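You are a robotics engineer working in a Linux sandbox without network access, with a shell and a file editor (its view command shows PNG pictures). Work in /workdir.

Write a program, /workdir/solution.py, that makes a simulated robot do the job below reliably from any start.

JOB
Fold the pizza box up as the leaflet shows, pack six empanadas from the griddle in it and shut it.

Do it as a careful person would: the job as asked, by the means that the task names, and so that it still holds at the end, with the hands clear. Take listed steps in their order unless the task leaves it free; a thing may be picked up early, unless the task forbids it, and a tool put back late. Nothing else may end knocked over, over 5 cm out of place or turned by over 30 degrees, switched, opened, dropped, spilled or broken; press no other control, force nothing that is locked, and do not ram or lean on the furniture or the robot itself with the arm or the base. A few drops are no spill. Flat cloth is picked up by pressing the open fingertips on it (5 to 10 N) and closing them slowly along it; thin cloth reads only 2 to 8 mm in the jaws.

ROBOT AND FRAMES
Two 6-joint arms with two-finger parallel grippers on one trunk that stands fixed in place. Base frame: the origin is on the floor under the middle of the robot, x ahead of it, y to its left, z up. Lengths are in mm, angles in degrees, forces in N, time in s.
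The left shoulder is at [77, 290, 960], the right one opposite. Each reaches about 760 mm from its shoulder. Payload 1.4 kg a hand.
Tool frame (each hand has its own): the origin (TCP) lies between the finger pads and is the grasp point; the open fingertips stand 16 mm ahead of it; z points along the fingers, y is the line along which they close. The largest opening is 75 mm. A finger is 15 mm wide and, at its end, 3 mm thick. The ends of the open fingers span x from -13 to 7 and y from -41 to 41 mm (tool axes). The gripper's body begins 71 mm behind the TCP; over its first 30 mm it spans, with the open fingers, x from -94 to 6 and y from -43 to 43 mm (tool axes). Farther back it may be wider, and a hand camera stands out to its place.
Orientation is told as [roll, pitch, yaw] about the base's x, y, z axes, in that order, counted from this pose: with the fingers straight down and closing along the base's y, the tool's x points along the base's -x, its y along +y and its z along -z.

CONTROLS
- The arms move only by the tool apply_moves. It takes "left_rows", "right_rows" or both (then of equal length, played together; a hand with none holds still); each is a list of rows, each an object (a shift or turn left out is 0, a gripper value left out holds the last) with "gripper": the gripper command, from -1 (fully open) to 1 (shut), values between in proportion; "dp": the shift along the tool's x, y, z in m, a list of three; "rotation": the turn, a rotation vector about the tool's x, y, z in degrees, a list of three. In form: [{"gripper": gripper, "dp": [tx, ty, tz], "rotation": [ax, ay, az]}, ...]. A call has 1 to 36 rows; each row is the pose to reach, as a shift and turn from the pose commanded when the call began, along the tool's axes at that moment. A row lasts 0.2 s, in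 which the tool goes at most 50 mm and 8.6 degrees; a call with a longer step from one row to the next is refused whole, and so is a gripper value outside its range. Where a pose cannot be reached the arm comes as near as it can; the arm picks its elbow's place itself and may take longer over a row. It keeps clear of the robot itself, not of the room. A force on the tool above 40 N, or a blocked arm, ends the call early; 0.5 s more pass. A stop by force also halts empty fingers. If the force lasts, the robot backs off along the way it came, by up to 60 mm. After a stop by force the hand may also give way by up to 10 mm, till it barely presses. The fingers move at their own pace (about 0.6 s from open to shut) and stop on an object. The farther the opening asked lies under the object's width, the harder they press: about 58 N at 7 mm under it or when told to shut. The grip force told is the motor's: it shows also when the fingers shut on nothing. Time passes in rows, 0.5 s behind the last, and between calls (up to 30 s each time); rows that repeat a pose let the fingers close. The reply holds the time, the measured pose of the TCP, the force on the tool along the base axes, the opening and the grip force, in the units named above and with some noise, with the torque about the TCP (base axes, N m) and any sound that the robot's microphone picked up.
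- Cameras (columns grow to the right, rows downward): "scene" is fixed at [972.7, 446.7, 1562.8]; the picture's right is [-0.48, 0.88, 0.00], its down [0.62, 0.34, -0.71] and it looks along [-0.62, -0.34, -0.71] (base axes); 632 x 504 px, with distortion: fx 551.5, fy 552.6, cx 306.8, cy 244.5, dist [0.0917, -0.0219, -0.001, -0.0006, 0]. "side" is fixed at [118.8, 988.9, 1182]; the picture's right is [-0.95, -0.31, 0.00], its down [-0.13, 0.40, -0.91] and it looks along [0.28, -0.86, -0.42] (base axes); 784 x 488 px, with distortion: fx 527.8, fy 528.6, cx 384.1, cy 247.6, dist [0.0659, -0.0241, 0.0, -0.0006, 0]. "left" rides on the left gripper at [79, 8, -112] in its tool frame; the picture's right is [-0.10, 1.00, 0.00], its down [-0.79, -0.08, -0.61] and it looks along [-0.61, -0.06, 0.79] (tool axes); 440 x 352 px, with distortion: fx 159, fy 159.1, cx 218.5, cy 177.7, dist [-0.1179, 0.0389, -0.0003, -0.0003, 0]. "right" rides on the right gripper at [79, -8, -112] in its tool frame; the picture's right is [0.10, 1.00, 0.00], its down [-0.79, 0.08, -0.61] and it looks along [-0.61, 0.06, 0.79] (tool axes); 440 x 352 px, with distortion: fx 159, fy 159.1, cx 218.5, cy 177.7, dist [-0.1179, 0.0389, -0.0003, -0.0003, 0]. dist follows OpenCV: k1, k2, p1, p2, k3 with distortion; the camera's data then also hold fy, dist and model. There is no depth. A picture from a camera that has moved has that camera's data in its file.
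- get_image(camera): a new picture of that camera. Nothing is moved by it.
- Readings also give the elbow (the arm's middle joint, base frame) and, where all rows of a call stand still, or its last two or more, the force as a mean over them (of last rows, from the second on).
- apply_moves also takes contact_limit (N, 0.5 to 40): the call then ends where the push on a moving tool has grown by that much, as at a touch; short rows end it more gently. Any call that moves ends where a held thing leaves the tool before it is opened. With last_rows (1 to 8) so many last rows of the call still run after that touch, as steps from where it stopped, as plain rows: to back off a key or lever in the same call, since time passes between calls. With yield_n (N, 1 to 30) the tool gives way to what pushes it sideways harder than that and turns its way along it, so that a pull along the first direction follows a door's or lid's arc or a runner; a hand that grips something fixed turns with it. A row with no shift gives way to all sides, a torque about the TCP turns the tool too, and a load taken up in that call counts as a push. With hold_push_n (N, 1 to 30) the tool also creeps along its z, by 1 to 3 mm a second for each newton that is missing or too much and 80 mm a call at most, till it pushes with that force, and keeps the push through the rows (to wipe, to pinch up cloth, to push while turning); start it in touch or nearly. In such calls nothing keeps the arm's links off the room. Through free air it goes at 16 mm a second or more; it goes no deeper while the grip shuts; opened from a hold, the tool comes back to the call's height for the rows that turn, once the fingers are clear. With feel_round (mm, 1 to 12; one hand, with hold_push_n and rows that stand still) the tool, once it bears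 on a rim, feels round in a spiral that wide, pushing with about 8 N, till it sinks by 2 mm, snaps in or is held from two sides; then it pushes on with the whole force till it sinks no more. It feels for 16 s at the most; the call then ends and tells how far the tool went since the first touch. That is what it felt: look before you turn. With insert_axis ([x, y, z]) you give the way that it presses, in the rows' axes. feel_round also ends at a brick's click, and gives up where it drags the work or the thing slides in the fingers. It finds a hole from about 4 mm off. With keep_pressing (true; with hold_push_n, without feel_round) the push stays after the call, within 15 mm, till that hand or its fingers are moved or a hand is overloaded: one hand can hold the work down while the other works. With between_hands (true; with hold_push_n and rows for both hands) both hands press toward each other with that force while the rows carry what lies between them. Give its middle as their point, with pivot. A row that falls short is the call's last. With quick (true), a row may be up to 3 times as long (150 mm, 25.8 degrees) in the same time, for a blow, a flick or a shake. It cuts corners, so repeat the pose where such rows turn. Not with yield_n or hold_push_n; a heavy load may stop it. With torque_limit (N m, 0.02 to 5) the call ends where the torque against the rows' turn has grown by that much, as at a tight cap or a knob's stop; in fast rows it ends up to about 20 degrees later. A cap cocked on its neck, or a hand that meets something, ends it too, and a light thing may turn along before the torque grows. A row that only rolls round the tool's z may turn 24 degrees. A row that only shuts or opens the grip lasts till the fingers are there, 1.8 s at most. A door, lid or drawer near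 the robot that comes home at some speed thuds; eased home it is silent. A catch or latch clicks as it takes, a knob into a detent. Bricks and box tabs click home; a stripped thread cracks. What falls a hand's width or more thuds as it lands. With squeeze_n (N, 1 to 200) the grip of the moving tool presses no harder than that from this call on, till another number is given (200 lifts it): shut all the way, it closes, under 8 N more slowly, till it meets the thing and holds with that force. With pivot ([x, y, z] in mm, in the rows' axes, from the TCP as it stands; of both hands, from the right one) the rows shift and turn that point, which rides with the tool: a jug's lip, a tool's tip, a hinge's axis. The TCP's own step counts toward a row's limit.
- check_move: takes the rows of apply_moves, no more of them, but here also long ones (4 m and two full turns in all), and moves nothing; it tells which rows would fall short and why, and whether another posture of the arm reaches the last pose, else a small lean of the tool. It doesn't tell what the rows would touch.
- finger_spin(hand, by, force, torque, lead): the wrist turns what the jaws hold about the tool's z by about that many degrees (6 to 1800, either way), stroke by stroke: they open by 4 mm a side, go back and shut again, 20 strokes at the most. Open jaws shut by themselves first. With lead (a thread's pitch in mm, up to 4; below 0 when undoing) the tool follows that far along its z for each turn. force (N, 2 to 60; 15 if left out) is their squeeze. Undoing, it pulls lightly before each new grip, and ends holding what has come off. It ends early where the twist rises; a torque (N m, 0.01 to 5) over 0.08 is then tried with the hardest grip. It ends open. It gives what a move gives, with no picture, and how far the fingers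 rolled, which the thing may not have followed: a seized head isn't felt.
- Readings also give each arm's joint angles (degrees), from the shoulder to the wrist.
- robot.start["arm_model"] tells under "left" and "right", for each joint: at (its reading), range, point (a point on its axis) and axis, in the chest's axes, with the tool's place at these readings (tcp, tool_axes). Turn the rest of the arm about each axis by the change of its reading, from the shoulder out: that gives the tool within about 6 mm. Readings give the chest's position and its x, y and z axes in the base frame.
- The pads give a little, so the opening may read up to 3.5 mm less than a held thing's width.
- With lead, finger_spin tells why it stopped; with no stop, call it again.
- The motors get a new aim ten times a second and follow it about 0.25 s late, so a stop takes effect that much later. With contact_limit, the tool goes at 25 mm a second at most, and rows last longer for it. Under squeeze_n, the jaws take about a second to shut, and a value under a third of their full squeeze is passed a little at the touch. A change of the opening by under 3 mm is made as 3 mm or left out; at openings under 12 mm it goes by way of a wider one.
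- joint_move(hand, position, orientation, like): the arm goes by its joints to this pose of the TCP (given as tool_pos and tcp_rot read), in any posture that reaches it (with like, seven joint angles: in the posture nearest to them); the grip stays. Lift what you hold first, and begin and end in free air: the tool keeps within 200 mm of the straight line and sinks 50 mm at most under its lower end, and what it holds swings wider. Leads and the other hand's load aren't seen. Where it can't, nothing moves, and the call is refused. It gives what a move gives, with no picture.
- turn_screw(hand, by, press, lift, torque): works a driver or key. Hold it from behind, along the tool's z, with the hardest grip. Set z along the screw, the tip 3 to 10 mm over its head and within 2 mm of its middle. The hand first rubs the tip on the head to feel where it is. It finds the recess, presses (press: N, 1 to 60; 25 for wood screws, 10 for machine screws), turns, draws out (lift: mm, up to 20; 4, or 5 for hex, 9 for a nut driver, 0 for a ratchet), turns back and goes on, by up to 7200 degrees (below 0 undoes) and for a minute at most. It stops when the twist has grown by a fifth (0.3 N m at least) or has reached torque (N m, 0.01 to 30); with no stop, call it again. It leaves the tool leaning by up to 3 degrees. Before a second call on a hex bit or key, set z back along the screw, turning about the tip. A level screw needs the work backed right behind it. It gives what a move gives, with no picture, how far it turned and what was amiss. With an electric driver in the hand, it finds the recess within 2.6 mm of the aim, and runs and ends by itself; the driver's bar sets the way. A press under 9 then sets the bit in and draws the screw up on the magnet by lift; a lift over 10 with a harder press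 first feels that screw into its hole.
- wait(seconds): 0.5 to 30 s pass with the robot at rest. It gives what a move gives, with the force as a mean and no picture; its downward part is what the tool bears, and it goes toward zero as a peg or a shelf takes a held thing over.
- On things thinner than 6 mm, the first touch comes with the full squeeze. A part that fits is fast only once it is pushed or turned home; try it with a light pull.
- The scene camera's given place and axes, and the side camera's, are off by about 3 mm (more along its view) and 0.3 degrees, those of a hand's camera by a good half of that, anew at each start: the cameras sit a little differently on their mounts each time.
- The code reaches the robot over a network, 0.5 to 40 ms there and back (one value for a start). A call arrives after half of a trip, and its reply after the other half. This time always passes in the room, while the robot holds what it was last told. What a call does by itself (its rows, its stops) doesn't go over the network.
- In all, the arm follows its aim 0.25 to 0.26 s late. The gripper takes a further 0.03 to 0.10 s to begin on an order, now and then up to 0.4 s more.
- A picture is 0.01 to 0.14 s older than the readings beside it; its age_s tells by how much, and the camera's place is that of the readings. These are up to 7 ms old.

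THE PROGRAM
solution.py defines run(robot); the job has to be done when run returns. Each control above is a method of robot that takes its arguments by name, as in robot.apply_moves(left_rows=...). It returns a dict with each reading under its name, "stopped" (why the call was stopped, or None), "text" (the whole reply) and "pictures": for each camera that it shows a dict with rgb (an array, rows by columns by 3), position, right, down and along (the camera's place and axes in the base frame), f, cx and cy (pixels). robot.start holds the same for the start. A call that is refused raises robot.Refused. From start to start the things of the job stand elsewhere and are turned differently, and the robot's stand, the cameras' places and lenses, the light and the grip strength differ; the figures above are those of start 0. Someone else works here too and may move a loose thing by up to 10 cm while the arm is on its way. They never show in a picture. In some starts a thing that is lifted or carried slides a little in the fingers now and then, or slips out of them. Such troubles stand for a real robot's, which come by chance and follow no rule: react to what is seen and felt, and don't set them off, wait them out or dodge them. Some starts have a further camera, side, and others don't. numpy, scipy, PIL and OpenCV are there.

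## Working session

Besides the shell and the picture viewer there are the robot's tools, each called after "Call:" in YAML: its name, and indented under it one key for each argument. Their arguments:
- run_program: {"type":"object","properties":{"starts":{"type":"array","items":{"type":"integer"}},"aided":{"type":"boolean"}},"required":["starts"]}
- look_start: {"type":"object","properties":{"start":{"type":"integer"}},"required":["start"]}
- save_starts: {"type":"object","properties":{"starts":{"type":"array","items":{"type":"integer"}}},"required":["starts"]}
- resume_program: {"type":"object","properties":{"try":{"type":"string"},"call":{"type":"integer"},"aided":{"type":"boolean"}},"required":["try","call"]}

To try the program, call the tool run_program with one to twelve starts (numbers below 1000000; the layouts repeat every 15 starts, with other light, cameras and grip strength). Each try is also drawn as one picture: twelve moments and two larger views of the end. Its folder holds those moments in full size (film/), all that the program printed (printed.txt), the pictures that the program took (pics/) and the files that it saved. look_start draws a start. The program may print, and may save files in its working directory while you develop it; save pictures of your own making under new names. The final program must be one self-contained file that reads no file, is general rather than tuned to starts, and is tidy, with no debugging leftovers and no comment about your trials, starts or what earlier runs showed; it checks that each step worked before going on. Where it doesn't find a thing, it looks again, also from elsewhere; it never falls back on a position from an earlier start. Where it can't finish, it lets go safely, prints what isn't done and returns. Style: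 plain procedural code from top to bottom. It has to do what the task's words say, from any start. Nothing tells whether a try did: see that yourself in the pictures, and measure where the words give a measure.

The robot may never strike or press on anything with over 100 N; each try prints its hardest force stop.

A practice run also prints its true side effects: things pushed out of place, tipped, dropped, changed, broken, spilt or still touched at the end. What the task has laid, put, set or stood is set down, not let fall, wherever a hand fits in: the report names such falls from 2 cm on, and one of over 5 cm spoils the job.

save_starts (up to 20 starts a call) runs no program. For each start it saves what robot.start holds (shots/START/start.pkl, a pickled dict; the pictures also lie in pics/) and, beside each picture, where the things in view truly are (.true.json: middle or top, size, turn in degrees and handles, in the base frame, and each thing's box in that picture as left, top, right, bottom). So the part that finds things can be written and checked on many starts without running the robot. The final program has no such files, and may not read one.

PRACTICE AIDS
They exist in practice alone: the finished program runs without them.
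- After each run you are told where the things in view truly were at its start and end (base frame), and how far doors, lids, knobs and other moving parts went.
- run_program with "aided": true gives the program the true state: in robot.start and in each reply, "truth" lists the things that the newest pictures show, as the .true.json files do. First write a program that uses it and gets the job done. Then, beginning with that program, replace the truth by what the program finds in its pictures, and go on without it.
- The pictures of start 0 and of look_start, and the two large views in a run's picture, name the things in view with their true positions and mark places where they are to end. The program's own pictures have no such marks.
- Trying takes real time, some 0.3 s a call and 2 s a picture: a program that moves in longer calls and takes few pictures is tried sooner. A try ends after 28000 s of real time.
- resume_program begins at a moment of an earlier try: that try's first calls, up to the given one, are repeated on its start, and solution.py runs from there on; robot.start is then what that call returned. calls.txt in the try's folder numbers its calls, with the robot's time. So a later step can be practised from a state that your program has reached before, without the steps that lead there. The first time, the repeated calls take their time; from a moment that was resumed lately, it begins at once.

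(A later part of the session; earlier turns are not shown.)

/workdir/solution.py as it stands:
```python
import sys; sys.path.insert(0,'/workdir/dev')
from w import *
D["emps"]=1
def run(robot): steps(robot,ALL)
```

```bash
cd /workdir; cat dev/w.py; cat sm lg; cat dev/ld.py
```

```text
"dev wrapper: logging against the truth, saved shots, checkpoints"
import sys,os,time,pickle,copy,traceback; sys.path[:0]=['/workdir']
import numpy as np, main
from main import *
np.set_printoptions(precision=1,suppress=True,linewidth=220)
LOG=open('log.txt','w',buffering=1); T0=time.time(); D=dict(n=0,truth={},prev={},shots=[],emp=[],grid=None)
def plog(*a): print(*a,file=LOG)
SHORT={'left side':'LS','right side':'RS','left front ear':'LFE','right front ear':'RFE','left back ear':'LBE','right back ear':'RBE','front wall':'FW','wall top':'WT','inner wall':'IW','back wall':'BW','lid':'LID','left lid wing':'LW','right lid wing':'RW','lid flap':'LF'}
def absorb(r):
    T=r.get('truth')
    if not T: return
    D['T']=T
    for t in T:
        if t['name']=='empanada' and D.get('emps'): D['truth']['e']=tuple(sorted((round(a['centre'][0]/4)*4,round(a['centre'][1]/4)*4,round(a['yaw']/5)*5) for a in T if a['name']=='empanada' and a['centre'][0]>500))
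        if t['name']=='pizza box': D['truth']['box']=(*[round(a) for a in t['centre']],round(t['yaw']),round(t['tilt']))
        elif 'now' in t and t['name'][10:] in SHORT: D['truth'][SHORT[t['name'][10:]]]=int(round(t['now']))
def changes():
    s=' '.join('%s=%s'%(k,str(v).replace(' ','')) for k,v in D['truth'].items() if D['prev'].get(k,0)!=v); D['prev'].update(D['truth']); return s
class Spy:
    def __init__(s,r): s.r=r; s.start=r.start; s.Refused=r.Refused
    def __getattr__(s,k):
        def f(**a):
            D['n']+=1; r=getattr(s.r,k)(**a); absorb(r)
            if k=='get_image': D['last']=D['n']; return r
            who=[fr.name for fr in traceback.extract_stack() if fr.filename.endswith(('main.py','solution.py','crx.py')) and fr.name not in('play','move','call','press_on','dwell','run')]
            line=[fr.lineno for fr in traceback.extract_stack() if fr.filename.endswith(('main.py','solution.py','crx.py')) and fr.name not in('play','move','call','press_on','dwell','travel')]
            old=S['reply']; S['reply']=r; t='%d %s:%s '%(D['n'],'/'.join(who[-2:]),line[-1] if line else '')
            for h in HANDS:
                if h+'_rows' in a:
                    q=inverse(h,*read_pose(h)); p,R,P,A=links(h,q); J=np.c_[np.cross(A,(p-P)/1000),A]
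                    rw=a[h+'_rows'][-1]; p0,R0=S['aim'][h]; aim=(p0+R0@np.array(rw.get('dp',[0,0,0]))*1000,R0@turned(rw.get('rotation',[0,0,0])))
                    F=np.linalg.solve(J,SPRING*(inverse(h,*aim)-q))[:3]@box_frame()[1]; I=lambda x:str(np.round(x).astype(int).tolist()).replace(' ','')
                    t+='%s%s%s F%s w%.0f/%.0f '%(h[0],I(tip_of(h,-1)),I(tip_of(h,1)) if opening(h)>4 else '',I(F),opening(h),r[h+'_grasp_force'])
            S['reply']=old
            extra=[l.replace('approached as far as the arm can','')[:150] for l in r['text'].split('\n') if l and not l.startswith(('stops so far','clock','left_','right_','chest','left joints','right joints'))]
            plog(('.' if 'travel' in who and not extra else '')+t+changes(),*extra); return r
        return f
def keep(): return {k:copy.deepcopy(v) for k,v in S.items() if k not in('robot','reply')}
def lean(r): return {k:v for k,v in r.items() if k not in('pictures','arm_model')}
_snap=main.snap
def snap(name):
    s=_snap(name); s['n']=D['last']
    D['shots'].append(dict(n=D['last'],name=name,pic={k:v for k,v in s['picture'].items() if k!='rgb'},reply=lean(S['reply']),x=S['x'].copy(),cov=S['cov'].astype(np.float64),truth=dict(D['truth']),T=D.get('T')))
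    return s
main.snap=snap
_fit=main.fit
def fit(shot,*a,**k):
    r=_fit(shot,*a,**k); plog('.  fit',shot['name'],shot.get('n'),'%d/%d'%tuple(r),S['x'][:4]); return r
main.fit=fit
def report(tag=''):
    b=D['truth'].get('box'); x=S['x']
    plog('>> %s t%.0f/%.0f'%(tag,S['reply']['clock'],time.time()-T0),'box %.0f,%.0f,%.0f'%tuple(x[[0,1,3]]),'err',np.round(x[[0,1,3]]-np.array(b)[[0,1,3]]) if b else None,
         ' '.join('%s %.0f(%s)'%(SHORT[n],angle(n),D['truth'].get(SHORT[n])) for n in CREASES if abs(angle(n)-D['truth'].get(SHORT[n],0))>3),changes())
def wrap(name,after=None):
    f=getattr(main,name)
    def g(*a,**k):
        if after is None: plog('==',name,*[x for x in a if isinstance(x,(str,int,float)) or (isinstance(x,np.ndarray) and x.size<4)],*[x['name'] for x in a if isinstance(x,dict) and 'name' in x],k or '')
        try: r=f(*a,**k)
        except Trouble as e: plog('!!',name,str(e)[:100]); raise
        if after: report('%s%s'%(name,'' if r is None or isinstance(r,(list,dict)) else ' -> %s'%(r,)))
        return r
    setattr(main,name,g)
for n in('look','calibrate','find_blank'):
    if hasattr(main,n): wrap(n,True)
for n in getattr(main,'__dict__').copy():
    if n in 'fold_front shut_lid grip_side drag bring_to crack raise_flap squeeze shove fold_ear sweep_ear hold nudge_left_side crease_front raise_front roll_front pinch_front seat_tabs pack_one draw_nearer lift_lid swing_lid tuck back_off'.split(): wrap(n)
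def mark(name):
    plog('MARK',name,D['n']); pickle.dump(dict(S=keep(),D={k:D[k] for k in('n','truth','prev')}),open('mark_%s.pkl'%name,'wb'))
def start(robot,resume=None):
    main.begin(Spy(robot)); absorb(robot.start)
    if resume and robot.start['clock']>1:
        import glob,re
        best=(1e9,)
        for f in glob.glob('/workdir/runs/%s*/log.txt'%resume):
            d=os.path.dirname(f); T={int(l.split()[0]):float(l.split()[1]) for l in open(d+'/calls.txt') if l[0].isdigit()}
            for name,n in re.findall(r'^MARK (\S+) (\d+)',open(f).read(),re.M):
                if int(n) in T:
                    m=pickle.load(open(d+'/mark_%s.pkl'%name,'rb'))
                    best=min(best,(abs(T[int(n)]-robot.start['clock'])+sum(np.linalg.norm(m['S']['aim'][h][0]-read_pose(h)[0]) for h in HANDS)/20,d,name,n))
        plog('RESUME',best); d=pickle.load(open(best[1]+'/mark_%s.pkl'%best[2],'rb')); S.update(d['S']); S.setdefault('unsure',[]); S.setdefault('worked',set(CREASES)); S.setdefault('tried',[]); D.update(d['D']); return best[2]
def finish():
    pickle.dump(D['shots'],open('shots.pkl','wb')); pickle.dump(keep(),open('state.pkl','wb')); report('END')
ALL='find_blank survey fold_sides to_work_place fold_ears fold_front fold_lid_flaps pack shut_lid'.split()
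def steps(robot,names,resume=None):
    at_=start(robot,resume)
    if at_ in names: names=names[names.index(at_)+1:]
    try:
        for n in names:
            main.persist(getattr(main,n)) if isinstance(n,str) else n()
            if isinstance(n,str): mark(n)
    except Exception as e:
        plog('!!!!',traceback.format_exc()[-600:] if not isinstance(e,Trouble) else e); print('FAILED',str(e)[:100])
    finish()
#!/bin/bash
# sm RUN [pattern] [width]: summary lines of all starts of a run number range
for d in $(ls -d /workdir/runs/$1*/); do echo "#### $(basename $d)"; grep -E "${2:-^(>>|==|!!|MARK)}" $d/log.txt | cut -c1-${3:-170} | tail -${4:-200}; done
#!/bin/bash
# lg RUNDIR FROM TO [width]: detailed log between two patterns
awk "/$2/{f=1} /${3:-XXXX}/{f=0} f" /workdir/runs/$1/log.txt | grep -v '^\.' | grep -v 'take_aim\|back_off:' | sed 's/^\([0-9]*\) [a-z_]*\//\1 /; s/stopped in row \([0-9]*\).*hand):/row\1/; s/the held thing left the tool.*/LEFT/; s/the force on the tool passed.*/40N/' | cut -c1-${4:-140}
import sys,glob,pickle; sys.path.insert(0,'/workdir')
import main
from main import *
np.set_printoptions(precision=1,suppress=True,linewidth=200)
def shots(run,name=None):
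    for d in sorted(glob.glob('/workdir/runs/%s*/'%run)):
        L=pickle.load(open(d+'shots.pkl','rb')); F=sorted(glob.glob(d+'pics/*.png'),key=lambda f:int(f.split('/')[-1].split('_')[0]))[-len(L):]
        for s,f in zip(L,F):
            f=[f]; assert f[0].endswith(s['name']+'.png')
            if name and s['name']!=name: continue
            def get(s=s,f=f):
                S.update(x=s['x'].copy(),cov=s['cov'].copy(),reply=s['reply'])
                return shot_of(s['name'],dict(s['pic'],rgb=cv2.imread(f[0])[...,::-1]))
            yield d.split('/')[-2],s,get
```

```bash
cd /workdir; cat src/d_*.py; sed -n 1,135p src/f_*.py
```

```text
# ---------------------------------------------------------------- looking

def note_clear_table(shot):
    """Count for each spot of the table how often it was seen, and how often as bare wood."""
    (brown, shown), red = from_above(shot, 'brown', 0), from_above(shot, 'rgb', 0)[0][..., 0]
    eye = camera_of(shot, S['x'])[0]
    shown &= np.linalg.norm(GRID - eye[:2], axis=-1) < 1.5 * (eye[2] - S['x'][2])
    wood = shown & (brown > .36)
    if wood.any():  # the griddle is darker; so is the floor close by, but that is as brown as the table
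        wood &= (red > .68 * np.median(red[wood])) | (brown > np.median(brown[wood]) - .1) & (GRID[..., 0] < 470)
    card = np.zeros(MAP_SIZE, np.uint8)
    for name, (R, t) in panel_frames(S['x']).items():
        corners = np.c_[PANELS[name][3], np.zeros(len(PANELS[name][3]))] @ R.T + t
        cv2.fillConvexPoly(card, np.rint((corners[:, 1::-1] - MAP_CORNER[::-1]) / CELL).astype(np.int32), 1)
    S['seen'] += shown
    S['bare'] += wood | shown & (cv2.dilate(card, np.ones((5, 5))) > 0)


def find_blank():
    """Search the first pictures for the flat blank, and look again if they don't show it."""
    shots = [shot_of(name, picture) for name, picture in S['reply']['pictures'].items()]
    S['fixed'] = [shot['name'] for shot in shots if shot['name'] not in HANDS]
    for attempt in range(3):
        fixed = [shot for shot in shots if shot['name'] in S['fixed']]
        believe(slice(0, 4), (420, 150, ROUGH_TABLE, 0), SPREAD[:4])
        search_pose(fixed + shots[-1:] * (attempt > 0), NAMES, 240, 90, 12)
        search_pose(fixed, NAMES, 16, 5, 4)
        found, of = np.sum([fit(shot) for shot in fixed], 0)
        if found > max(120, .45 * of):
            for shot in shots:
                if shot['name'] in HANDS:
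                    fit(shot)
                note_clear_table(shot)
            S['near edge'] = outline_on_table()[:, 0].min()
            return
        travel('left', in_room((300, 200 + 150 * attempt, ROUGH_TABLE + 280), ori(), 75))
        shots = [snap(name) for name in S['fixed'] + ['left']]
    raise Trouble('the flat box was not found')


def outline_on_table():
    frames, panel = panel_frames(S['x']), RIM[::6, 6].astype(int)
    return np.array([frames[NAMES[k]][0] @ p + frames[NAMES[k]][1] for k, p in zip(panel, RIM[::6, :3])])


def recognise(shots, loose, reach):
    """Find the box within reach of where it is believed, and each loose crease within its range."""
    x, cov = S['x'].copy(), S['cov'].copy()
    for name in CREASES:
        cov[CREASE[name], CREASE[name]] += 4 ** 2 if angle(name) > 4 and name not in S['locked'] else .2 ** 2
    S['cov'] = cov.copy()
    panels = [name for name in NAMES if name not in S['unsure']]
    firm = [name for name in panels if not any(name in carried_by(crease) for crease in loose)]
    if reach > 50:
        search_pose(shots, firm, reach, 36, 10)
    search_pose(shots, firm, min(reach, 50), min(reach, 50) / 4, 4)
    for shot in shots:
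        fit(shot, firm)
    for name, (low, high) in loose.items():
        later = list(loose)[list(loose).index(name) + 1:]
        search_crease(shots, name, low, high,
                      [n for n in carried_by(name) if not any(n in carried_by(crease) for crease in later)])
    guess, index = S['x'], [0, 1, 3] + [CREASE[name] for name in loose]
    S['x'], S['cov'] = x.copy(), cov.copy()
    believe(index, guess[index], [3, 3, 1] + [3] * len(loose))
    found, of = np.sum([fit(shot, panels) for shot in shots], 0)
    if found > (max(90, .54 * of) if reach > 50 else max(45, .68 * of)):
        return True
    S['x'], S['cov'] = x, cov
    return False


def look(hand, views, loose={}, reach=30):
    """Look at the box from these places. If it is not where it was, look from higher up and search."""
    shots = []
    for view in views:
        if reaches(hand, view):
            travel(hand, view)
            shots.append(snap(hand))
    if shots and recognise(shots, loose, reach):
        return
    for attempt in range(2):
        p, R = read_pose(hand)
        above = in_room((min(p[0], 400), p[1], max(p[2], S['x'][2] + 170 + 40 * attempt)), R)
        travel_if_free(hand, above)
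        shots = shots[-2:] + [snap(name) for name in [hand] + S['fixed']]
        if recognise(shots[-1 - len(S['fixed']):], loose, 130) or recognise(shots, loose, 130):
            return
    raise Trouble('the box was lost from sight')


def view_of(target, R, w=None):
    """A place from which the hand's camera has this point in the middle of its free view."""
    return at(np.array(target) + R @ vec(-15, 0, -75), R, w)


def calibrate(hand, views):
    """Look at the box from many postures, so that the arm's errors become known."""
    good = 0
    for view in views:
        if reaches(hand, view):
            travel(hand, view)
            shot = snap(hand)
            found, of = fit(shot)
            if found < .5 * of:
                look(hand, [view])
            elif hand == 'left':
                note_clear_table(shot)
            good += found > max(40, .6 * of)
    if good < 4:
        raise Trouble('the %s hand does not see the box well' % hand)


def views_over_blank():
    c, B = box_frame()
    for v, z, heading, roll, pitch in (
            (0, 150, 0, 0, 0), (-120, 100, 0, 0, -20), (-60, 100, -55, 0, -20), (-130, 110, -90, 0, 0),
            (40, 100, -90, 25, -5), (100, 100, -90, -25, 0), (260, 90, -80, 0, -5), (330, 110, -30, 0, -25),
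            (350, 100, 0, 35, -20), (270, 100, 0, -35, -15), (330, 110, 60, 0, 0), (130, 100, 55, 0, -15),
            (130, 90, 0, 0, 0)):
        p = c + B @ vec(0, v, z)
        yield in_room((np.clip(p[0] + 40 * cos(heading) - 20, 330, 430), p[1], p[2]), ori(heading, roll, pitch), 75)


def views_from_front():
    for tip, R in (((0, -200, 160), ori(0, 0, -15)), ((-40, -160, 120), ori(-30, 0, -15)),
                   ((20, -140, 110), ori(0, 40, -28)), ((20, -120, 120), ori(0, 0, -30)),
                   ((0, -100, 120), ori(50, 0, -35)), ((-50, -130, 110), ori(90, 15, -20)),
                   ((-40, -170, 130), ori(90, -15, 0)), ((0, -260, 110), ori(20, -10, -10)),
                   ((90, -280, 110), ori(0, 15, -30)), ((-20, -300, 110), ori(10, 25, 0))):
        yield at(tip, R, 75)


def map_space():
    """How far each spot of the table is from the leaflet and the griddle. Close by, the robot hides the table."""
    away = GRID[..., 0] > np.where(abs(GRID[..., 1] - 200) < 200, 470, 320)
    taken = cv2.morphologyEx((away & (S['bare'] < .3 * S['seen'])).astype(np.uint8), cv2.MORPH_OPEN, np.ones((3, 3)))
    taken = cv2.morphologyEx(taken, cv2.MORPH_CLOSE, np.ones((27, 27)))
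    S['space'] = CELL * (cv2.distanceTransform(1 - taken, cv2.DIST_L2, 5) - cv2.distanceTransform(taken, cv2.DIST_L2, 5))


def survey():
    """Learn the left arm's errors and where the table is clear."""
    park('right')
    calibrate('left', views_over_blank())
    map_space()


# ---------------------------------------------------------------- the ears

FINGERS = np.array([[x, y * np.interp(s, [0, 16, 71], [3, 7, 22]) * (1 if x > 0 else .6), -s]
                    for s in np.linspace(0, 66, 23) for y in (-1, 1)
                    for x in (6, np.interp(s, [0, 16, 44, 66], [-6, -20, -50, -94]))])


def hold(hand, u, v, lean, heading, force, w=0):
    """Press the card onto the table at this spot. Returns the way that lets go again."""
    R = leaning(hand, (u, v, 3), lean, heading)
    P = vec(u, v, 3 + 6 * abs(R[2, 0]) + (w / 2 + 1) * abs(R[2, 1]))
    travel(hand, at((u, v, 95), R, w), squeeze_n=200)
    move(hand, *landing(at(P - 2 * UP, R, w)), *[at(P - 2 * UP, R, w, push=share * force * DOWN) for share in (.25, .6, 1)])
    return [at(P, R, w), at((u, v, 95), R, w)]


def sweep_ear(hand, side, end, R, top):
    """Push an ear round with the shut fingers, from outside the box to far inside."""
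    wall, fold = (angle(SIDE_NAME[side] + part) for part in (' side', EAR_NAME[end]))
    up, inward, along = vec(side * cos(wall), 0, sin(wall)), vec(-side * sin(wall), 0, cos(wall)), vec(0, end, 0)

    def behind(t, gap, force=0):
        ear, outer = cos(t) * along + sin(t) * inward, sin(t) * along - cos(t) * inward
        away, P = unit(outer * [1, 1, 0]), 22 * up + np.interp(t, [40, 110], [46, 38]) * ear
        for s in range(-25, 70):
            high, far, out = np.array([up, ear, outer]) @ (P + s * away + FINGERS @ R.T).T
            if not ((high > 0) & (high < 51) & (far > 0) & (far < 61) & (out < 1.5)).any():
                break
        return at(vec(side * HALF, end * 98.2, 1.5) + P + (s + gap) * away, R, 0, push=-force * outer)

    start, last = behind(fold, 12), behind(65, 8)
    travel(hand, at(start['tip'] + 70 * UP, R, 0), squeeze_n=200)
    move(hand, start)
    move(hand, *[behind(t, np.interp(t, [50, 100], [-7, 0]), 2) for t in np.linspace(fold, top, 18)])
    dwell(3)
    move(hand, *[behind(t, 2) for t in (120, 100, 80)], last, at(last['tip'] + 70 * UP, R, 0))


def fold_ear(hand, side, end, R, top, enough, holding):
    """Fold one ear in while the other hand holds the box down."""
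    name, holder, release = SIDE_NAME[side] + EAR_NAME[end], HANDS[hand == 'left'], None
    views = [view_of((side * 88, end * 112, 45), R, 0)]
    for attempt in range(8):
        look(hand, views, likely_folds(name, 120), 14)
        if angle(name) >= enough - 2 * attempt:
            if release:
                move(holder, *release, step=20)
            return
        S['worked'].add(name)
        try:
            release = release or hold(holder, *holding)
            sweep_ear(hand, side, end, R, min(175, top + 6 * attempt))
        except Trouble:
            back_off()
            release = None
    raise Trouble('the %s does not stay in' % name)


SIDE_NAME, EAR_NAME = {1: 'right', -1: 'left'}, {1: ' back ear', -1: ' front ear'}


def work_place(end):
    """A pose at which both hands can work on the box's back end (1) or front end (-1)."""
    zone = [(135, v) for v in range(-160, 161, 40)] + ([(-135, 165)] if end > 0 else [(u, -235) for u in (-30, 0, 30)])
    return best_place(vec(394, 207, 6), vec(10, 12, 3), zone)


def to_work_place():
    bring_to(work_place(1), (7, 10, 2.5))
    travel('left', at((0, 260, 150), ori(), 0))
    calibrate('right', views_from_front())


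def fold_ears():
    travel('right', at((-20, -220, 110), ori(30, 0, -10), 0))
    fold_ear('left', 1, 1, leaning('left', (100, 135, 30), 14, 0), 168, 89, (0, -140, 28, 45, 20))
    fold_ear('left', -1, 1, ori(75), 158, 89, (0, -140, 28, 45, 20))
    if abs(work_place(-1) - work_place(1))[1] > 25:
        park('right')
        bring_to(work_place(-1), (7, 10, 2.5))
        travel('left', at((0, 100, 130), ori(), 0))
        travel('right', at((-20, -220, 110), ori(30, 0, -10), 0))
    travel('right', at((-60, -210, 100), leaning('right', (-60, -185, 3), 25, 90), 0))
    fold_ear('left', 1, -1, leaning('left', (100, -135, 30), 24, -70), 148, 84, (-66, -188, 25, 90, 14))
    travel('left', at((10, 80, 130), ori(), 75))
    fold_ear('right', -1, -1, leaning('right', (-100, -130, 30), 10, -30), 148, 84, (10, 55, 12, 0, 20, 75))


# ---------------------------------------------------------------- the front wall

FRONT = ['front wall', 'wall top', 'inner wall', 'left front ear', 'right front ear', 'left side', 'right side']
WORK_U = -30  # where along the front wall the right hand works


def front(inward, z, u=WORK_U):
    return vec(u, inward - HALF, z)


def facing(roll):
    return ori(0, roll, -33)


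def toward(fold):
    """The direction in which a front panel at this fold is pushed on."""
    return vec(0, sin(fold), cos(fold))


def on_inner_wall(wall, over, r):
    """A point on the inner wall's outer face, with the front wall at wall and the rest bent by over."""
    top, inner = wall + min(over, 90), wall + over
    return front(-51.2 * cos(wall) - 6.6 * cos(top) - r * cos(inner) - 3.5 * sin(inner),
                 1.5 + 51.2 * sin(wall) + 6.6 * sin(top) + r * sin(inner) - 3.5 * cos(inner))


def nudge_left_side():
    """Push the left side in, so that it stands as upright as its crease lets it."""
    f = SIDES[-1]
    R = rolled(f, 0)
    travel('left', at(spot(f, 30, 90), R, 0))
    move('left', at(spot(f, 30, 35), R, 0), at(on_flap(f, 102, 36) + 3 * f['out'], R, 0, push=-2 * f['out']),
         at(spot(f, 30, 35), R, 0), at(spot(f, 30, 100), R, 0), step=10)


SIDE_GRIP, ACROSS_SIDE = vec(HALF, 72, 20), ry(-1) @ ori(-90)


def grip_side():
    travel('left', at((0, 90, 125), ori(-30), 30))
    travel('left', at(SIDE_GRIP + 75 * UP, ACROSS_SIDE, 50), squeeze_n=25)
    move('left', at(SIDE_GRIP, ACROSS_SIDE, 50), *[at(SIDE_GRIP, ACROSS_SIDE, 3, ask=0)] * 5)
    if not in_jaws('left'):
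        raise Trouble('the side wall is not in the jaws')
```

```bash
cd /workdir; ./lg 124_start4 "MARK pack" "XXXX" 200 | head -60
```

```text
MARK pack 672
== shut_lid 
678 stop_front:1653 r[-2,-106,27] F[4,2,-2] w0/42 
== lift_lid 
>> look t1214/1639 box 385,71,4 err [-1.  6.  0.] WT 87(90) 
682 lift_lid:1670 l[11,352,20] F[0,1,0] w2/29 LF=59
683 lift_lid:1673 l[7,116,244] F[6,-16,8] w2/29 box=(389,62,750,2,4) LID=67 LF=38
684 lift_lid:1674 
685 lift_lid:1675 l[8,297,156] F[5,1,3] w2/29 box=(384,68,741,4,0) LID=33 LF=53
686 lift_lid:1677 l[8,298,265][7,345,248] F[12,7,10] w50/0 
== swing_lid 
688 swing_lid:1695 l[21,334,39] F[-2,-10,3] w0/42 LID=29
689 swing_lid:1696 l[7,48,183] F[9,-8,4] w0/42 box=(386,60,741,3,0) RW=97 LID=85
690 swing_lid:1698 l[3,23,122] F[1,2,0] w0/42 LID=114 LW=104
691 swing_lid:1699 r[-5,-225,134][-5,-154,160] F[12,2,4] w75/0 BW=29 LBE=165 RBE=170 RW=98
692 swing_lid:1700 l[2,40,91] F[1,0,-2] w0/42 BW=23 LBE=171 RBE=172 LID=125 LW=100
>> look t1264/1725 box 384,63,4 err [-2.  3.  1.] LBE 80(171) RBE 94(172) WT 86(90) BW 77(23) LID 72(125) LW 86(100) LF 115(53) 
== tuck 
702 tuck:1728 r[-2,-107,120][-2,-33,119] F[-9,-9,-4] w75/0 BW=25 RW=99 LID=126 LW=99 LF=57
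703 tuck:1730 l[2,115,42] F[2,-6,-4] w0/43 box=(389,54,741,4,0) LBE=172 LF=59
704 fold_flap_in:1719 r[-3,-109,101][-2,-36,116] F[-7,-2,-5] w75/0 LW=100 LF=67
705 fold_flap_in:1719 r[-3,-106,103][-2,-32,112] F[5,12,-9] w74/0 LF=95
706 fold_flap_in:1719 r[-1,-106,93][0,-32,101] F[-2,11,-16] w74/0 box=(390,56,741,4,0) BW=27 LW=101 LF=112
707 fold_flap_in:1719 r[3,-100,90][5,-27,100] F[0,15,-18] w74/0 box=(394,62,741,6,0) BW=28 LF=110
708 fold_flap_in:1719 r[4,-99,89][5,-27,98] F[4,21,-18] w73/0 box=(395,63,741,6,0) LW=102
709 fold_flap_in:1719 r[4,-99,88][5,-26,97] F[4,21,-18] w73/0 
710 fold_flap_in:1719 r[19,-85,80][20,-13,96] F[4,20,-17] w74/0 box=(405,79,741,13,0) BW=29 LW=103 LF=112
711 fold_flap_in:1719 r[27,-75,73][28,-5,94] F[1,21,-19] w73/0 box=(411,89,741,17,0) BW=30
712 fold_flap_in:1719 r[26,-81,75][28,-9,88] F[0,22,-22] w73/0 BW=31 LID=127 LF=106
713 tuck:1738 r[0,-112,119][0,-37,118] F[4,5,3] w75/0 box=(399,58,741,7,0) BW=25 LBE=170 WT=89 LID=126 LF=65
714 fold_flap_in:1719 r[-2,-108,101][-1,-35,115] F[-1,2,-4] w75/0 BW=26 LBE=171 LW=102 LF=68
715 fold_flap_in:1719 r[-2,-109,97][-1,-35,105] F[11,18,-5] w74/0 box=(399,59,741,7,0) BW=29 LBE=172 LF=97
716 fold_flap_in:1719 r[-2,-106,95][0,-33,102] F[6,18,-13] w74/0 box=(399,61,741,7,0) LW=103 LF=106
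717 fold_flap_in:1719 r[5,-99,92][6,-26,100] F[1,16,-17] w74/0 box=(404,69,741,10,0) BW=30 LW=104
718 fold_flap_in:1719 r[5,-97,90][7,-25,99] F[0,18,-19] w73/0 box=(405,71,741,10,0) BW=31 LID=127 LW=105
719 fold_flap_in:1719 r[5,-98,89][7,-25,97] F[3,21,-17] w73/0 
720 fold_flap_in:1719 r[15,-89,81][16,-17,95] F[0,19,-18] w73/0 box=(411,82,741,14,0) BW=32 LW=106 LF=107
721 fold_flap_in:1719 r[14,-88,79][16,-16,94] F[4,23,-18] w73/0 box=(411,83,741,14,0) LW=107
722 fold_flap_in:1719 r[15,-88,78][16,-16,93] F[3,23,-16] w73/0 box=(411,84,741,15,0) LW=108
723 fold_flap_in:1719 r[14,-88,77][16,-16,92] F[3,24,-17] w73/0 BW=33
724 fold_flap_in:1719 r[15,-88,74][16,-16,90] F[3,24,-21] w73/0 box=(412,85,741,15,0) LW=109
725 fold_flap_in:1719 r[16,-88,76][17,-16,85] F[6,30,-26] w73/0 box=(412,87,741,15,0) BW=34 WT=88 IW=91 LW=112
726 tuck:1738 r[0,-109,117][0,-34,117] F[2,3,3] w75/0 box=(406,67,741,10,0) BW=31 LBE=170 WT=87 IW=92 LW=111 LF=65
727 fold_flap_in:1719 r[-5,-93,93][-6,-20,109] F[-1,-3,1] w75/0 LBE=171 LW=110
728 fold_flap_in:1719 r[0,-74,92][-1,-1,107] F[3,4,0] w75/0 
729 fold_flap_in:1719 r[0,-69,83][-1,4,97] F[0,1,-1] w75/0 LW=109
730 fold_flap_in:1719 r[0,-73,70][0,0,87] F[-1,-1,-1] w75/0 BW=34 LBE=172 LID=126
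731 fold_flap_in:1719 r[3,-71,66][2,2,85] F[-3,-3,-3] w75/0 LID=127
732 fold_flap_in:1719 r[4,-73,70][2,1,84] F[9,6,-3] w75/0 box=(406,66,741,10,0) LID=126
733 tuck:1738 r[0,-108,119][0,-34,119] F[-3,-2,0] w75/0 box=(407,61,741,11,0)
734 tuck:1739 l[0,177,147] F[-1,3,2] w0/42 LW=108
735 tuck:1741 r[-1,-109,219][-1,-34,219] F[-3,-2,-2] w75/0 BW=15 LBE=104 RBE=104 RW=91 LID=78 LW=91
737 shut_lid:1774 
!! shut_lid the lid does not stay shut
== back_off 
== shut_lid 
>> look t1364/1853 box 403,64,11 err [-4.  3. -0.] LBE 80(104) RBE 96(104) BW 77(15) LID 72(78) LW 86(91) RW 100(91) LF 115(65) 
763 stop_front:1653 r[-2,-106,27] F[5,1,-2] w0/42 
== swing_lid 
765 swing_lid:1695 l[20,331,38] F[0,0,3] w0/42 
```

```bash
cd /workdir; for s in 4 34 19 49 0 11 8 5; do echo "## $s"; python3 - <<EOF
import re
t={}
for l in open('runs/124_start$s/log.txt'):
    for k,v in re.findall(r'\b([A-Z]{2,3})=(-?\d+)',l): t[k]=int(v)
    if l.startswith('MARK pack'): print(t); break
EOF
grep -A7 "== lift_lid" runs/124_start$s/log.txt | grep "lift_lid:167[35]" | head -2 | cut -c1-150; done; grep -n "BE" runs/124_start4/log.txt | cut -c1-170 | head -24
```

```text
## 4
{'RS': 89, 'LS': 89, 'BW': -1, 'RFE': 90, 'RBE': 94, 'RW': 90, 'LBE': 81, 'LFE': 90, 'FW': 89, 'WT': 90, 'IW': 90, 'LID': 1, 'LW': 91, 'LF': 58}
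683 shut_lid/lift_lid:1673 l[7,116,244] F[6,-16,8] w2/29 box=(389,62,750,2,4) LID=67 LF=38
## 34
{'RS': 90, 'LS': 89, 'RFE': 90, 'RBE': 94, 'BW': -1, 'RW': 94, 'LBE': 83, 'LFE': 90, 'FW': 89, 'WT': 90, 'IW': 89, 'LID': 2, 'LW': 94, 'LF': 58}
## 19
{'RS': 90, 'LS': 89, 'RBE': 95, 'RFE': 90, 'RW': 93, 'LBE': 86, 'LFE': 90, 'BW': -1, 'FW': 89, 'WT': 90, 'IW': 89, 'LID': 1, 'LW': 94, 'LF': 58}
649 shut_lid/lift_lid:1673 l[8,124,257] F[3,-10,2] w2/29 box=(387,44,745,2,2) LID=15 LF=52
## 49
{'RS': 90, 'RBE': 94, 'RFE': 90, 'LS': 89, 'BW': -1, 'RW': 92, 'LBE': 85, 'LFE': 90, 'FW': 89, 'WT': 90, 'IW': 89, 'LID': 1, 'LW': 92, 'LF': 58}
684 shut_lid/lift_lid:1673 l[10,122,257] F[0,-5,-1] w2/29 box=(387,48,744,2,2) LID=14 LF=52
## 0
{'RS': 90, 'RFE': 90, 'LS': 89, 'RBE': 94, 'LFE': 90, 'LBE': 90, 'RW': 92, 'BW': 0, 'FW': 90, 'WT': 82, 'IW': 97, 'LW': 93, 'LID': 0, 'LF': 58}
595 shut_lid/lift_lid:1673 l[10,122,256] F[-2,-2,-2] w2/25 box=(386,67,742,4,0) LID=15 LF=51
## 11
{'RS': 89, 'LS': 89, 'RFE': 90, 'RBE': 94, 'RW': 91, 'LFE': 90, 'LBE': 89, 'FW': 89, 'WT': 87, 'BW': 0, 'IW': 92, 'LW': 93, 'LID': 0, 'LF': 58}
650 shut_lid/lift_lid:1673 l[10,123,257] F[1,-6,-1] w2/29 box=(387,57,742,3,0) LID=15 LF=52
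## 8
{'RS': 90, 'RFE': 90, 'RBE': 94, 'LS': 90, 'RW': 93, 'LFE': 90, 'LBE': 93, 'FW': 90, 'WT': 93, 'BW': 0, 'IW': 86, 'LW': 91, 'LID': 0, 'LF': 59}
604 shut_lid/lift_lid:1673 l[9,123,255] F[3,-12,3] w2/25 box=(388,52,743,2,1) LID=14 LF=51
## 5
{'LS': 89, 'LFE': 90, 'LBE': 95, 'RS': 90, 'RFE': 90, 'RBE': 95, 'FW': 90, 'WT': 86, 'BW': 0, 'IW': 93, 'RW': 91, 'LW': 94, 'LID': 0, 'LF': 58}
588 shut_lid/lift_lid:1673 l[9,122,258] F[1,-6,-1] w2/28 box=(387,55,742,4,0) LID=15 LF=50
87:63 fold_flap/raise_flap:1030 l[78,42,16] F[1,1,-7] w2/55 box=(334,158,741,10,0) BW=0 RS=136 RFE=-1 RBE=-1
88:64 fold_flap/raise_flap:1032 RFE=-3 RBE=-3
89:65 fold_flap/raise_flap:1034 l[92,43,22] F[10,-5,-1] w2/55 box=(334,157,742,10,0) RS=88 RFE=-1 RBE=-1
188:132 fold_flap/squeeze:1052 l[-82,59,17][-62,59,3] F[0,2,-13] w24/3 LS=136 LBE=-2 LFE=-2
189:133 fold_flap/squeeze:1053 LBE=-3 LFE=-3
190:134 fold_flap/squeeze:1055 l[-125,61,91][-52,62,77] F[-2,0,0] w75/0 box=(395,70,742,2,0) LS=81 LBE=-1 LFE=-1
246:174 fold_ear/sweep_ear:1155 l[95,67,31] F[3,-3,-2] w0/25 RS=68 RBE=167
248:176 fold_ear/sweep_ear:1157 l[74,142,98] F[6,-2,2] w0/26 RBE=96
265:186 fold_ear/sweep_ear:1155 l[-92,68,27] F[-2,-1,-3] w0/26 LS=75 LBE=161
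267:188 fold_ear/sweep_ear:1157 l[-78,137,99] F[-2,2,2] w0/25 LBE=92
277:194 bring_to/shove:900 l[96,61,28] F[8,-4,0] w2/28 box=(368,107,742,6,0) RS=89 RBE=95
364:>> look t462/654 box 373,162,18 err [-1.  1. -0.] LBE 99(92) 
627:>> look t813/1165 box 409,51,3 err [ 0.  3. -0.] LBE 89(92) BW -0(-4) LID -0(3) LF 5(1) 
633:441 fold_flap/crack:1000 l[-2,331,65][-2,406,65] F[11,4,3] w75/0 LBE=91
657:457 fold_flap/raise_flap:1021 l[1,342,28] F[0,-1,-3] w2/44 box=(409,38,743,3,1) RBE=94 LF=88
766:562 pack_one/carry_to:1557 r[-44,24,103][-44,77,103] F[4,8,4] w52/0 box=(386,65,742,4,0) BW=-2 LBE=81
895:691 shut_lid/swing_lid:1699 r[-5,-225,134][-5,-154,160] F[12,2,4] w75/0 BW=29 LBE=165 RBE=170 RW=98
896:692 shut_lid/swing_lid:1700 l[2,40,91] F[1,0,-2] w0/42 BW=23 LBE=171 RBE=172 LID=125 LW=100
910:>> look t1264/1725 box 384,63,4 err [-2.  3.  1.] LBE 80(171) RBE 94(172) WT 86(90) BW 77(23) LID 72(125) LW 86(100) LF 115(53) 
914:703 shut_lid/tuck:1730 l[2,115,42] F[2,-6,-4] w0/43 box=(389,54,741,4,0) LBE=172 LF=59
924:713 shut_lid/tuck:1738 r[0,-112,119][0,-37,118] F[4,5,3] w75/0 box=(399,58,741,7,0) BW=25 LBE=170 WT=89 LID=126 LF=65
925:714 tuck/fold_flap_in:1719 r[-2,-108,101][-1,-35,115] F[-1,2,-4] w75/0 BW=26 LBE=171 LW=102 LF=68
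926:715 tuck/fold_flap_in:1719 r[-2,-109,97][-1,-35,105] F[11,18,-5] w74/0 box=(399,59,741,7,0) BW=29 LBE=172 LF=97
937:726 shut_lid/tuck:1738 r[0,-109,117][0,-34,117] F[2,3,3] w75/0 box=(406,67,741,10,0) BW=31 LBE=170 WT=87 IW=92 LW=111 LF=65
```

```bash
cd /workdir; ls runs/124_start4/ runs/124_start4/film; ls runs/124_start4/pics | tail -60 | tr '\n' ' '; grep -n "fit" runs/124_start4/log.txt | awk -F: '$1>0' | sed -n '/ 67[0-9] /p;/ 68[0-9] /p'
```

```text
runs/124_start4/:
calls.txt
film
film.png
log.txt
mark_find_blank.pkl
mark_fold_ears.pkl
mark_fold_front.pkl
mark_fold_lid_flaps.pkl
mark_fold_sides.pkl
mark_pack.pkl
mark_survey.pkl
mark_to_work_place.pkl
pics
printed.txt
shots.pkl
solution.py
state.pkl

runs/124_start4/film:
00_0s.png
01_53s.png
02_131s.png
03_206s.png
04_404s.png
05_607s.png
06_831s.png
07_1023s.png
08_1341s.png
09_1472s.png
10_1602s.png
11_1689s.png
879_right.json 879_right.png 881_right.json 881_right.png 883_right.json 883_right.png 884_scene.json 884_scene.png 885_side.json 885_side.png 887_left.json 887_left.png 888_scene.json 888_scene.png 889_side.json 889_side.png 899_right.json 899_right.png 901_right.json 901_right.png 903_right.json 903_right.png 904_scene.json 904_scene.png 905_side.json 905_side.png 923_right.json 923_right.png 925_right.json 925_right.png 935_right.json 935_right.png 937_right.json 937_right.png 939_right.json 939_right.png 940_scene.json 940_scene.png 941_side.json 941_side.png 943_left.json 943_left.png 944_scene.json 944_scene.png 945_side.json 945_side.png 955_right.json 955_right.png 957_right.json 957_right.png 959_right.json 959_right.png 960_scene.json 960_scene.png 961_side.json 961_side.png 979_right.json 979_right.png 981_right.json 981_right.png 870:.  fit right 670 211/292 [387.3  67.1 741.8   4. ]
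871:.  fit right 670 209/292 [387.2  67.2 741.8   4. ]
881:.  fit left 680 52/84 [385.6  69.7 741.8   4.6]
882:.  fit left 680 122/162 [385.2  70.5 741.8   4.1]
```

```bash
cd /workdir; cat src/h_*.py; sed -n 752,770p runs/124_start4/log.txt | cut -c1-200
```

```text
# ---------------------------------------------------------------- finding the empanadas

EMPANADA = np.array(  # its hull: the crimped rim and the dome, the straight side toward -y
    [(39 * cos(t), -15 + 37 * sin(t), z) for t in range(-9, 190, 9) for z in (11, 16)] +
    [(a * cos(t), -4 + b * sin(t), z) for a, b, z in ((38.5, 17.5, 13), (35, 15, 22), (24.5, 9, 29)) for t in range(0, 360, 15)])


def slopes(layer, half):
    """At each cell the direction in which the layer rises, fading where it rises by less than half."""
    gx, gy = (cv2.Sobel(layer, cv2.CV_32F, k, 1 - k) / 8 for k in (0, 1))
    return np.array([gx, gy]) / np.sqrt(gx * gx + gy * gy + half ** 2)


def spot_empanadas(shot, centre, reach, cell=2.5):
    """Match an empanada's golden outline all over this square. Returns score, x, y and heading of each match."""
    line, n = np.arange(-reach - 66, reach + 66.1, cell), int(60 / cell)
    grid = np.stack(np.meshgrid(line, line, indexing='ij'), -1) + centre[:2]
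    rgb, shown = from_above(shot, 'rgb', 12, grid)
    shown = cv2.erode(shown.astype(np.float32), np.ones((5, 5)))
    gold = cv2.GaussianBlur(rgb[..., 0] - rgb[..., 2], None, 1.2 / cell)
    fields, gold = shown * slopes(gold, 4 * cell), shown * np.clip((gold - 40) / 45, 0, 1)
    eye = camera_of(shot, S['x'])[0]
    slant = (centre[:2] - eye[:2]) / (eye[2] - S['x'][2] - 20)
    headings, scores = np.arange(0, 360, 6), []
    for heading in headings:
        points = EMPANADA @ rz(heading).T
        hull = cv2.convexHull(np.rint(((points[:, :2] + slant * (points[:, 2:] - 12)) / cell + n) * 16).astype(np.int32))
        inside = cv2.fillConvexPoly(np.zeros((2 * n + 1,) * 2, np.uint8), hull[:, 0, ::-1].copy(), 255, cv2.LINE_AA, 4)
        inside = cv2.GaussianBlur(inside.astype(np.float32), None, 1 / cell)
        kernels = slopes(inside, 90)
        match = sum(cv2.filter2D(field, -1, kernel) for field, kernel in zip(fields, kernels)) / np.hypot(*kernels).sum()
        gap = cell * cv2.distanceTransform((inside < 128).astype(np.uint8), cv2.DIST_L2, 5)
        ring = (abs(gap - 7) < 2.5).astype(np.float32)
        within, around = (cv2.filter2D(gold, -1, part / part.sum()) for part in (inside, ring))
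        scores.append(match * np.maximum(0, within - 1.5 * around))
    scores, found = np.array(scores), []
    best = scores.max(0) * (abs(grid - centre[:2]).max(-1) <= reach)
    while best.max() > .2:
        i, j = np.unravel_index(best.argmax(), best.shape)
        near = scores[:, i - 1:i + 2, j - 1:j + 2]
        weight = np.maximum(0, near - .92 * near.max()) * (cos(headings - headings[near[:, 1, 1].argmax()]) > .8)[:, None, None]
        x, y = np.tensordot(weight.sum(0), grid[i - 1:i + 2, j - 1:j + 2], 2) / weight.sum()
        heading = atan(weight.sum((1, 2)) @ sin(headings), weight.sum((1, 2)) @ cos(headings))
        found.append(vec(best[i, j], x, y, heading))
        best[np.linalg.norm((grid - (x, y)) @ rz(heading)[:2, :2] / (62, 36), axis=-1) < 1] = 0
    return found


def look_closely(e, view):
    """This empanada as seen from just above it, partly between the fingers. None if it is gone."""
    travel('right', view)
    shot = snap('right')
    shot['clear'][3:-3, 3:-3] = 1
    return next((other for other in spot_empanadas(shot, e[1:3], 40) if np.linalg.norm(other[1:3] - e[1:3]) < 15), None)


def empanadas_from(views, least=.3):
    """What the right hand sees from these places, each with the middle of the square to search."""
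    found = []
    for view, centre, reach in views:
        travel('right', view)
        found += [e for e in spot_empanadas(snap('right'), centre, reach) if e[0] > least]
    found.sort(key=lambda e: -e[0])
    return [e for i, e in enumerate(found) if all(np.linalg.norm(e[1:3] - better[1:3]) > 30 for better in found[:i])]


def views_over_griddle(y):
    for x, z, pitch, middle in ((350, 200, -3, 270), (470, 200, -20, 470), (560, 170, -36, 620)):
        views = [in_room((x - nearer, y, S['x'][2] + z), ori(0, 0, pitch), 75) for nearer in range(0, 201, 20)]
        yield next((view for view in views if reaches('right', view, spare=-4)), views[-1]), vec(middle, y), 220


def place_in_box(e):
    return to_box(vec(*e[1:3], S['x'][2]))[:2]


# ---------------------------------------------------------------- packing

SLOTS = [vec(u, v) for u in (-45, 45) for v in (-48, 2, 52)]
GRIP_HEIGHT, OVER_WALLS = 9, 66
OVER_BOX = at((-15, -10, 170), ori(5, 0, -17), 75)


def grip_for(e):
    """The fingertips' place in the box frame, the tool's heading and its pitch for taking this empanada."""
    P = vec(*place_in_box(e), GRIP_HEIGHT)

    def spare(heading, pitch):
        R = ori(heading, 0, pitch)
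        camera = S['x'][:3] + box_frame()[1] @ (P + R @ (CAMERA - (0, 0, TIP)))
        return min(camera[0] - 180, *(room(joints_for('right', at(P + z * UP, R))[0]) for z in (0, OVER_WALLS)))

    grips = [(heading, pitch) for pitch in (-30, -33, -22, -14, -6, 2, 9, 15) for heading in e[3] - S['x'][3] + vec(0, 180)]
    return (P, *max(grips, key=lambda grip: min(spare(*grip), 18)))


def within_reach(e):
    P, heading, pitch = grip_for(e)
    R = ori(heading, 0, pitch)
    return reaches('right', at(P, R), spare=12) and reaches('right', at(P + 100 * UP, R), spare=-4)


def draw_nearer(e, spots):
    """Lay the shut fingers lightly on the empanada's far side and draw it toward the nearest of these free spots."""
    shoulder = SHOULDER['right'][:2]
    goal = min(spots or [e[1:3] + 50 * unit(shoulder - e[1:3])], key=lambda spot: np.linalg.norm(spot - shoulder))
    pull = unit(goal - e[1:3])

    def raking(s, z, force=0):
        P = to_box(vec(*(e[1:3] + (s - 14) * pull), S['x'][2] + z))
        away = unit((P - to_box(SHOULDER['right'])) * (1, 1, 0))
        for effort in range(40, 141, 2):  # lean more and more, and then stay short
            R = leaning('right', P, min(62, effort), atan(away[1], away[0]) - 90)
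            way = at(P - max(0, effort - 62) * away, R, 0, push=force * DOWN)
            if reaches('right', way, spare=12):
                return way
        raise Trouble('an empanada is out of reach')

    path = np.linspace(0, min(130, np.linalg.norm(goal - e[1:3])), 6)
    travel('right', raking(0, 100), squeeze_n=200)
    move('right', raking(0, 50), raking(0, 36), raking(0, 30), raking(0, 27), raking(0, 26, 2), step=20)
    move('right', *[raking(s, 26, 2) for s in path], raking(path[-1] - 5, 45), raking(path[-1], 100), step=10)


def gap_beside(e, others):
    """The room for a finger between this empanada and its nearest neighbour."""
    apart = [abs((other[1:3] - e[1:3]) @ rz(e[3])[:2, :2]) for other in others if other is not e]
    return min([40] + [across - 43 for along, across in apart if along < 55])


def holding():
    return S['reply']['right_grasp_force'] > 1.2


def close_gently():
    """Close to just under the empanada's width, short of a squeeze that would dent it. The jaws
    shut in 3 mm steps and end most gently after a run-up of 11 mm, begun from an opening move."""
    for i, width in enumerate((41, 41, 41, 40.2, 39.4, 38.4, 37.2)):
        for ask in (47, width + 11, width)[i > 0:]:
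            call('apply_moves', right_rows=[dict(gripper=1 - ask / 37.5)], squeeze_n=7.9)
        dwell(.5)
        if S['reply']['right_grasp_force'] > (2.8 if i < 2 else 2.2):
            return
    raise Trouble('the jaws found no empanada')


def carry_to(P, R):
    """Lift the empanada just over the walls, take it to this place and set it down."""
    here = at(tip_of('right'), box_frame()[1].T @ true_pose('right', *read_pose('right'))[1])
    rise = GRIP_HEIGHT + OVER_WALLS - here['tip'][2]
    move('right', *[dict(here, tip=here['tip'] + share * rise * UP) for share in (.05, .2, 1)], step=20, carry_on=holding)
    travel('right', at(P + OVER_WALLS * UP, R), carry_on=holding)
    move('right', at(P + 8 * UP, R), at(P + 3 * UP, R), at(P, R), step=12, carry_on=holding)
    move('right', *[at(P, R, 52)] * 3, at(P + 100 * UP, R, 52), step=15)


def pack_one(e, slot, w):
    """Go down to the empanada, looking again on the way, and put it in the slot. False if it is gone."""
    P, heading, pitch = grip_for(e)
    travel('right', at(P + 100 * UP, ori(heading, 0, pitch), w), squeeze_n=7.9)
    trail = np.zeros(3)
    for height in (OVER_WALLS, 36):
        view = at(P + height * UP - trail, ori(heading, 0, pitch), w)
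        e = look_closely(e, view)
        if e is None:
            return False
        trail = tip_of('right') - view['tip']
        P, heading = vec(*place_in_box(e), GRIP_HEIGHT), heading + (e[3] - S['x'][3] - heading + 90) % 180 - 90
    R = ori(heading, 0, pitch)
    move('right', *[at(P + height * UP - trail, R, w) for height in (30, 20, 10, 4, 0)])
    close_gently()
    while pitch > -30 and (pitch > -10 and slot[0] > 0 or not reaches('right', at((*slot, 75), ori(0, 0, pitch)), spare=15)):
        pitch -= 2
    try:
        carry_to(vec(slot[0] - pitch / 12, slot[1], GRIP_HEIGHT), ori(0, 0, pitch))
    except Trouble:
        if holding():
            take_aim('right', *read_pose('right'))
            carry_to(P, R)
        raise
    return True


def in_slot(e, slot):
    return (abs(place_in_box(e) - slot) < (17, 15)).all() and abs(sin(e[3] - S['x'][3])) < .45


def pack_place():
    return best_place(vec(388, 58, 3), vec(10, 15, 4), [(u, -120) for u in (-90, 0, 90)] + [(10, 515)])


def pack():
    """Fill the slots, the near column first. One that slipped inside the box is laid straight."""
    bring_to(pack_place(), (8, 10, 3))
    park('left')
    lying, tried, tidied, y = [], S['tried'], 0, -200
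    for attempt in range(30):
        look('right', [OVER_BOX], reach=14)
        packed = empanadas_from([(OVER_BOX, S['x'][:2], 75)])
        astray = [e for e in packed if not any(in_slot(e, slot) for slot in SLOTS)][:3 - tidied]
        if len(packed) >= 6 and not astray:
            return
        if not lying and not astray:
            lying = [e for e in empanadas_from(views_over_griddle(y), .37 - .006 * attempt) if abs(place_in_box(e)).max() > HALF]
            lying = sorted(lying[:6 - len(packed)], key=lambda e: e[1] + 400 * (gap_beside(e, lying) < 12) +
                           200 * sum(np.linalg.norm(e[1:3] - spot) < 20 for spot in tried) + 2000 * (not within_reach(e)))
            y = np.mean([e[2] for e in lying]) if lying else -200 + 90 * (-1) ** attempt
        if not lying and not astray:
            continue
        tidied += bool(astray)
        e, others = (astray[0], packed) if astray else (lying.pop(0), lying)
        taken = [place_in_box(other) for other in packed if other is not e]
        slot = max(SLOTS, key=lambda slot: min([1] + [(abs(p - slot) / (78, 40)).max() for p in taken]))
        try:
            if not astray and not within_reach(e):
                draw_nearer(e, [spot for spot in tried if abs(place_in_box(vec(0, *spot))).max() > HALF])
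                lying = []
                continue
            tried.append(e[1:3])
            if not pack_one(e, slot, np.clip(38 + gap_beside(e, others), 52, 62)):
                lying = []
        except Trouble:
            back_off()
            lying = []
    raise Trouble('not all six empanadas are in the box')
.545 empanadas_from/travel:1464 r[71,-145,203][77,-71,203] F[-5,-3,-4] w75/0 
.547 empanadas_from/travel:1464 r[164,-152,174][169,-77,175] F[-14,-7,-7] w75/0 
== pack_one [-45.  52.] 62.0 
.549 pack_one/travel:1563 r[211,-135,111][155,-105,111] F[-7,-2,-3] w63/0 
.550 look_closely/travel:1454 r[213,-135,80][157,-105,80] F[-22,-5,-5] w63/0 
.552 look_closely/travel:1454 r[209,-134,42][153,-105,42] F[14,4,0] w63/0 
554 pack/pack_one:1573 r[212,-130,13][155,-101,12] F[20,6,-1] w63/0 
555 pack_one/close_gently:1543 r[204,-126,11][162,-104,11] F[13,4,-1] w47/0 
556 pack_one/close_gently:1543 r[207,-127,11][161,-103,11] F[10,3,-1] w52/0 
557 pack_one/close_gently:1543 r[202,-124,11][166,-106,11] F[10,3,-1] w40/5 
558 pack_one/close_gently:1544 
559 pack_one/carry_to:1554 r[199,-125,65][163,-107,65] F[-19,-5,0] w40/5 e=((572,-40,70),(628,-144,65),(660,-44,80),(688,56,70))
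.560 carry_to/travel:1555 r[-44,31,69][-44,72,68] F[-2,-4,1] w40/5 e=((628,-144,65),(660,-44,80),(688,56,70))
561 pack_one/carry_to:1556 r[-44,33,11][-45,73,11] F[2,2,-1] w40/5 
562 pack_one/carry_to:1557 r[-44,24,103][-44,77,103] F[4,8,4] w52/0 box=(386,65,742,4,0) BW=-2 LBE=81
.563 look/travel:783 r[-11,-46,169][-18,28,169] F[7,7,4] w75/0 
.  fit right 564 207/288 [386.1  68.5 741.7   4. ]
.  fit right 564 203/288 [386.4  68.1 741.7   4.1]
>> look t1023/1445 box 386,68,4 err [0. 3. 0.]  
```

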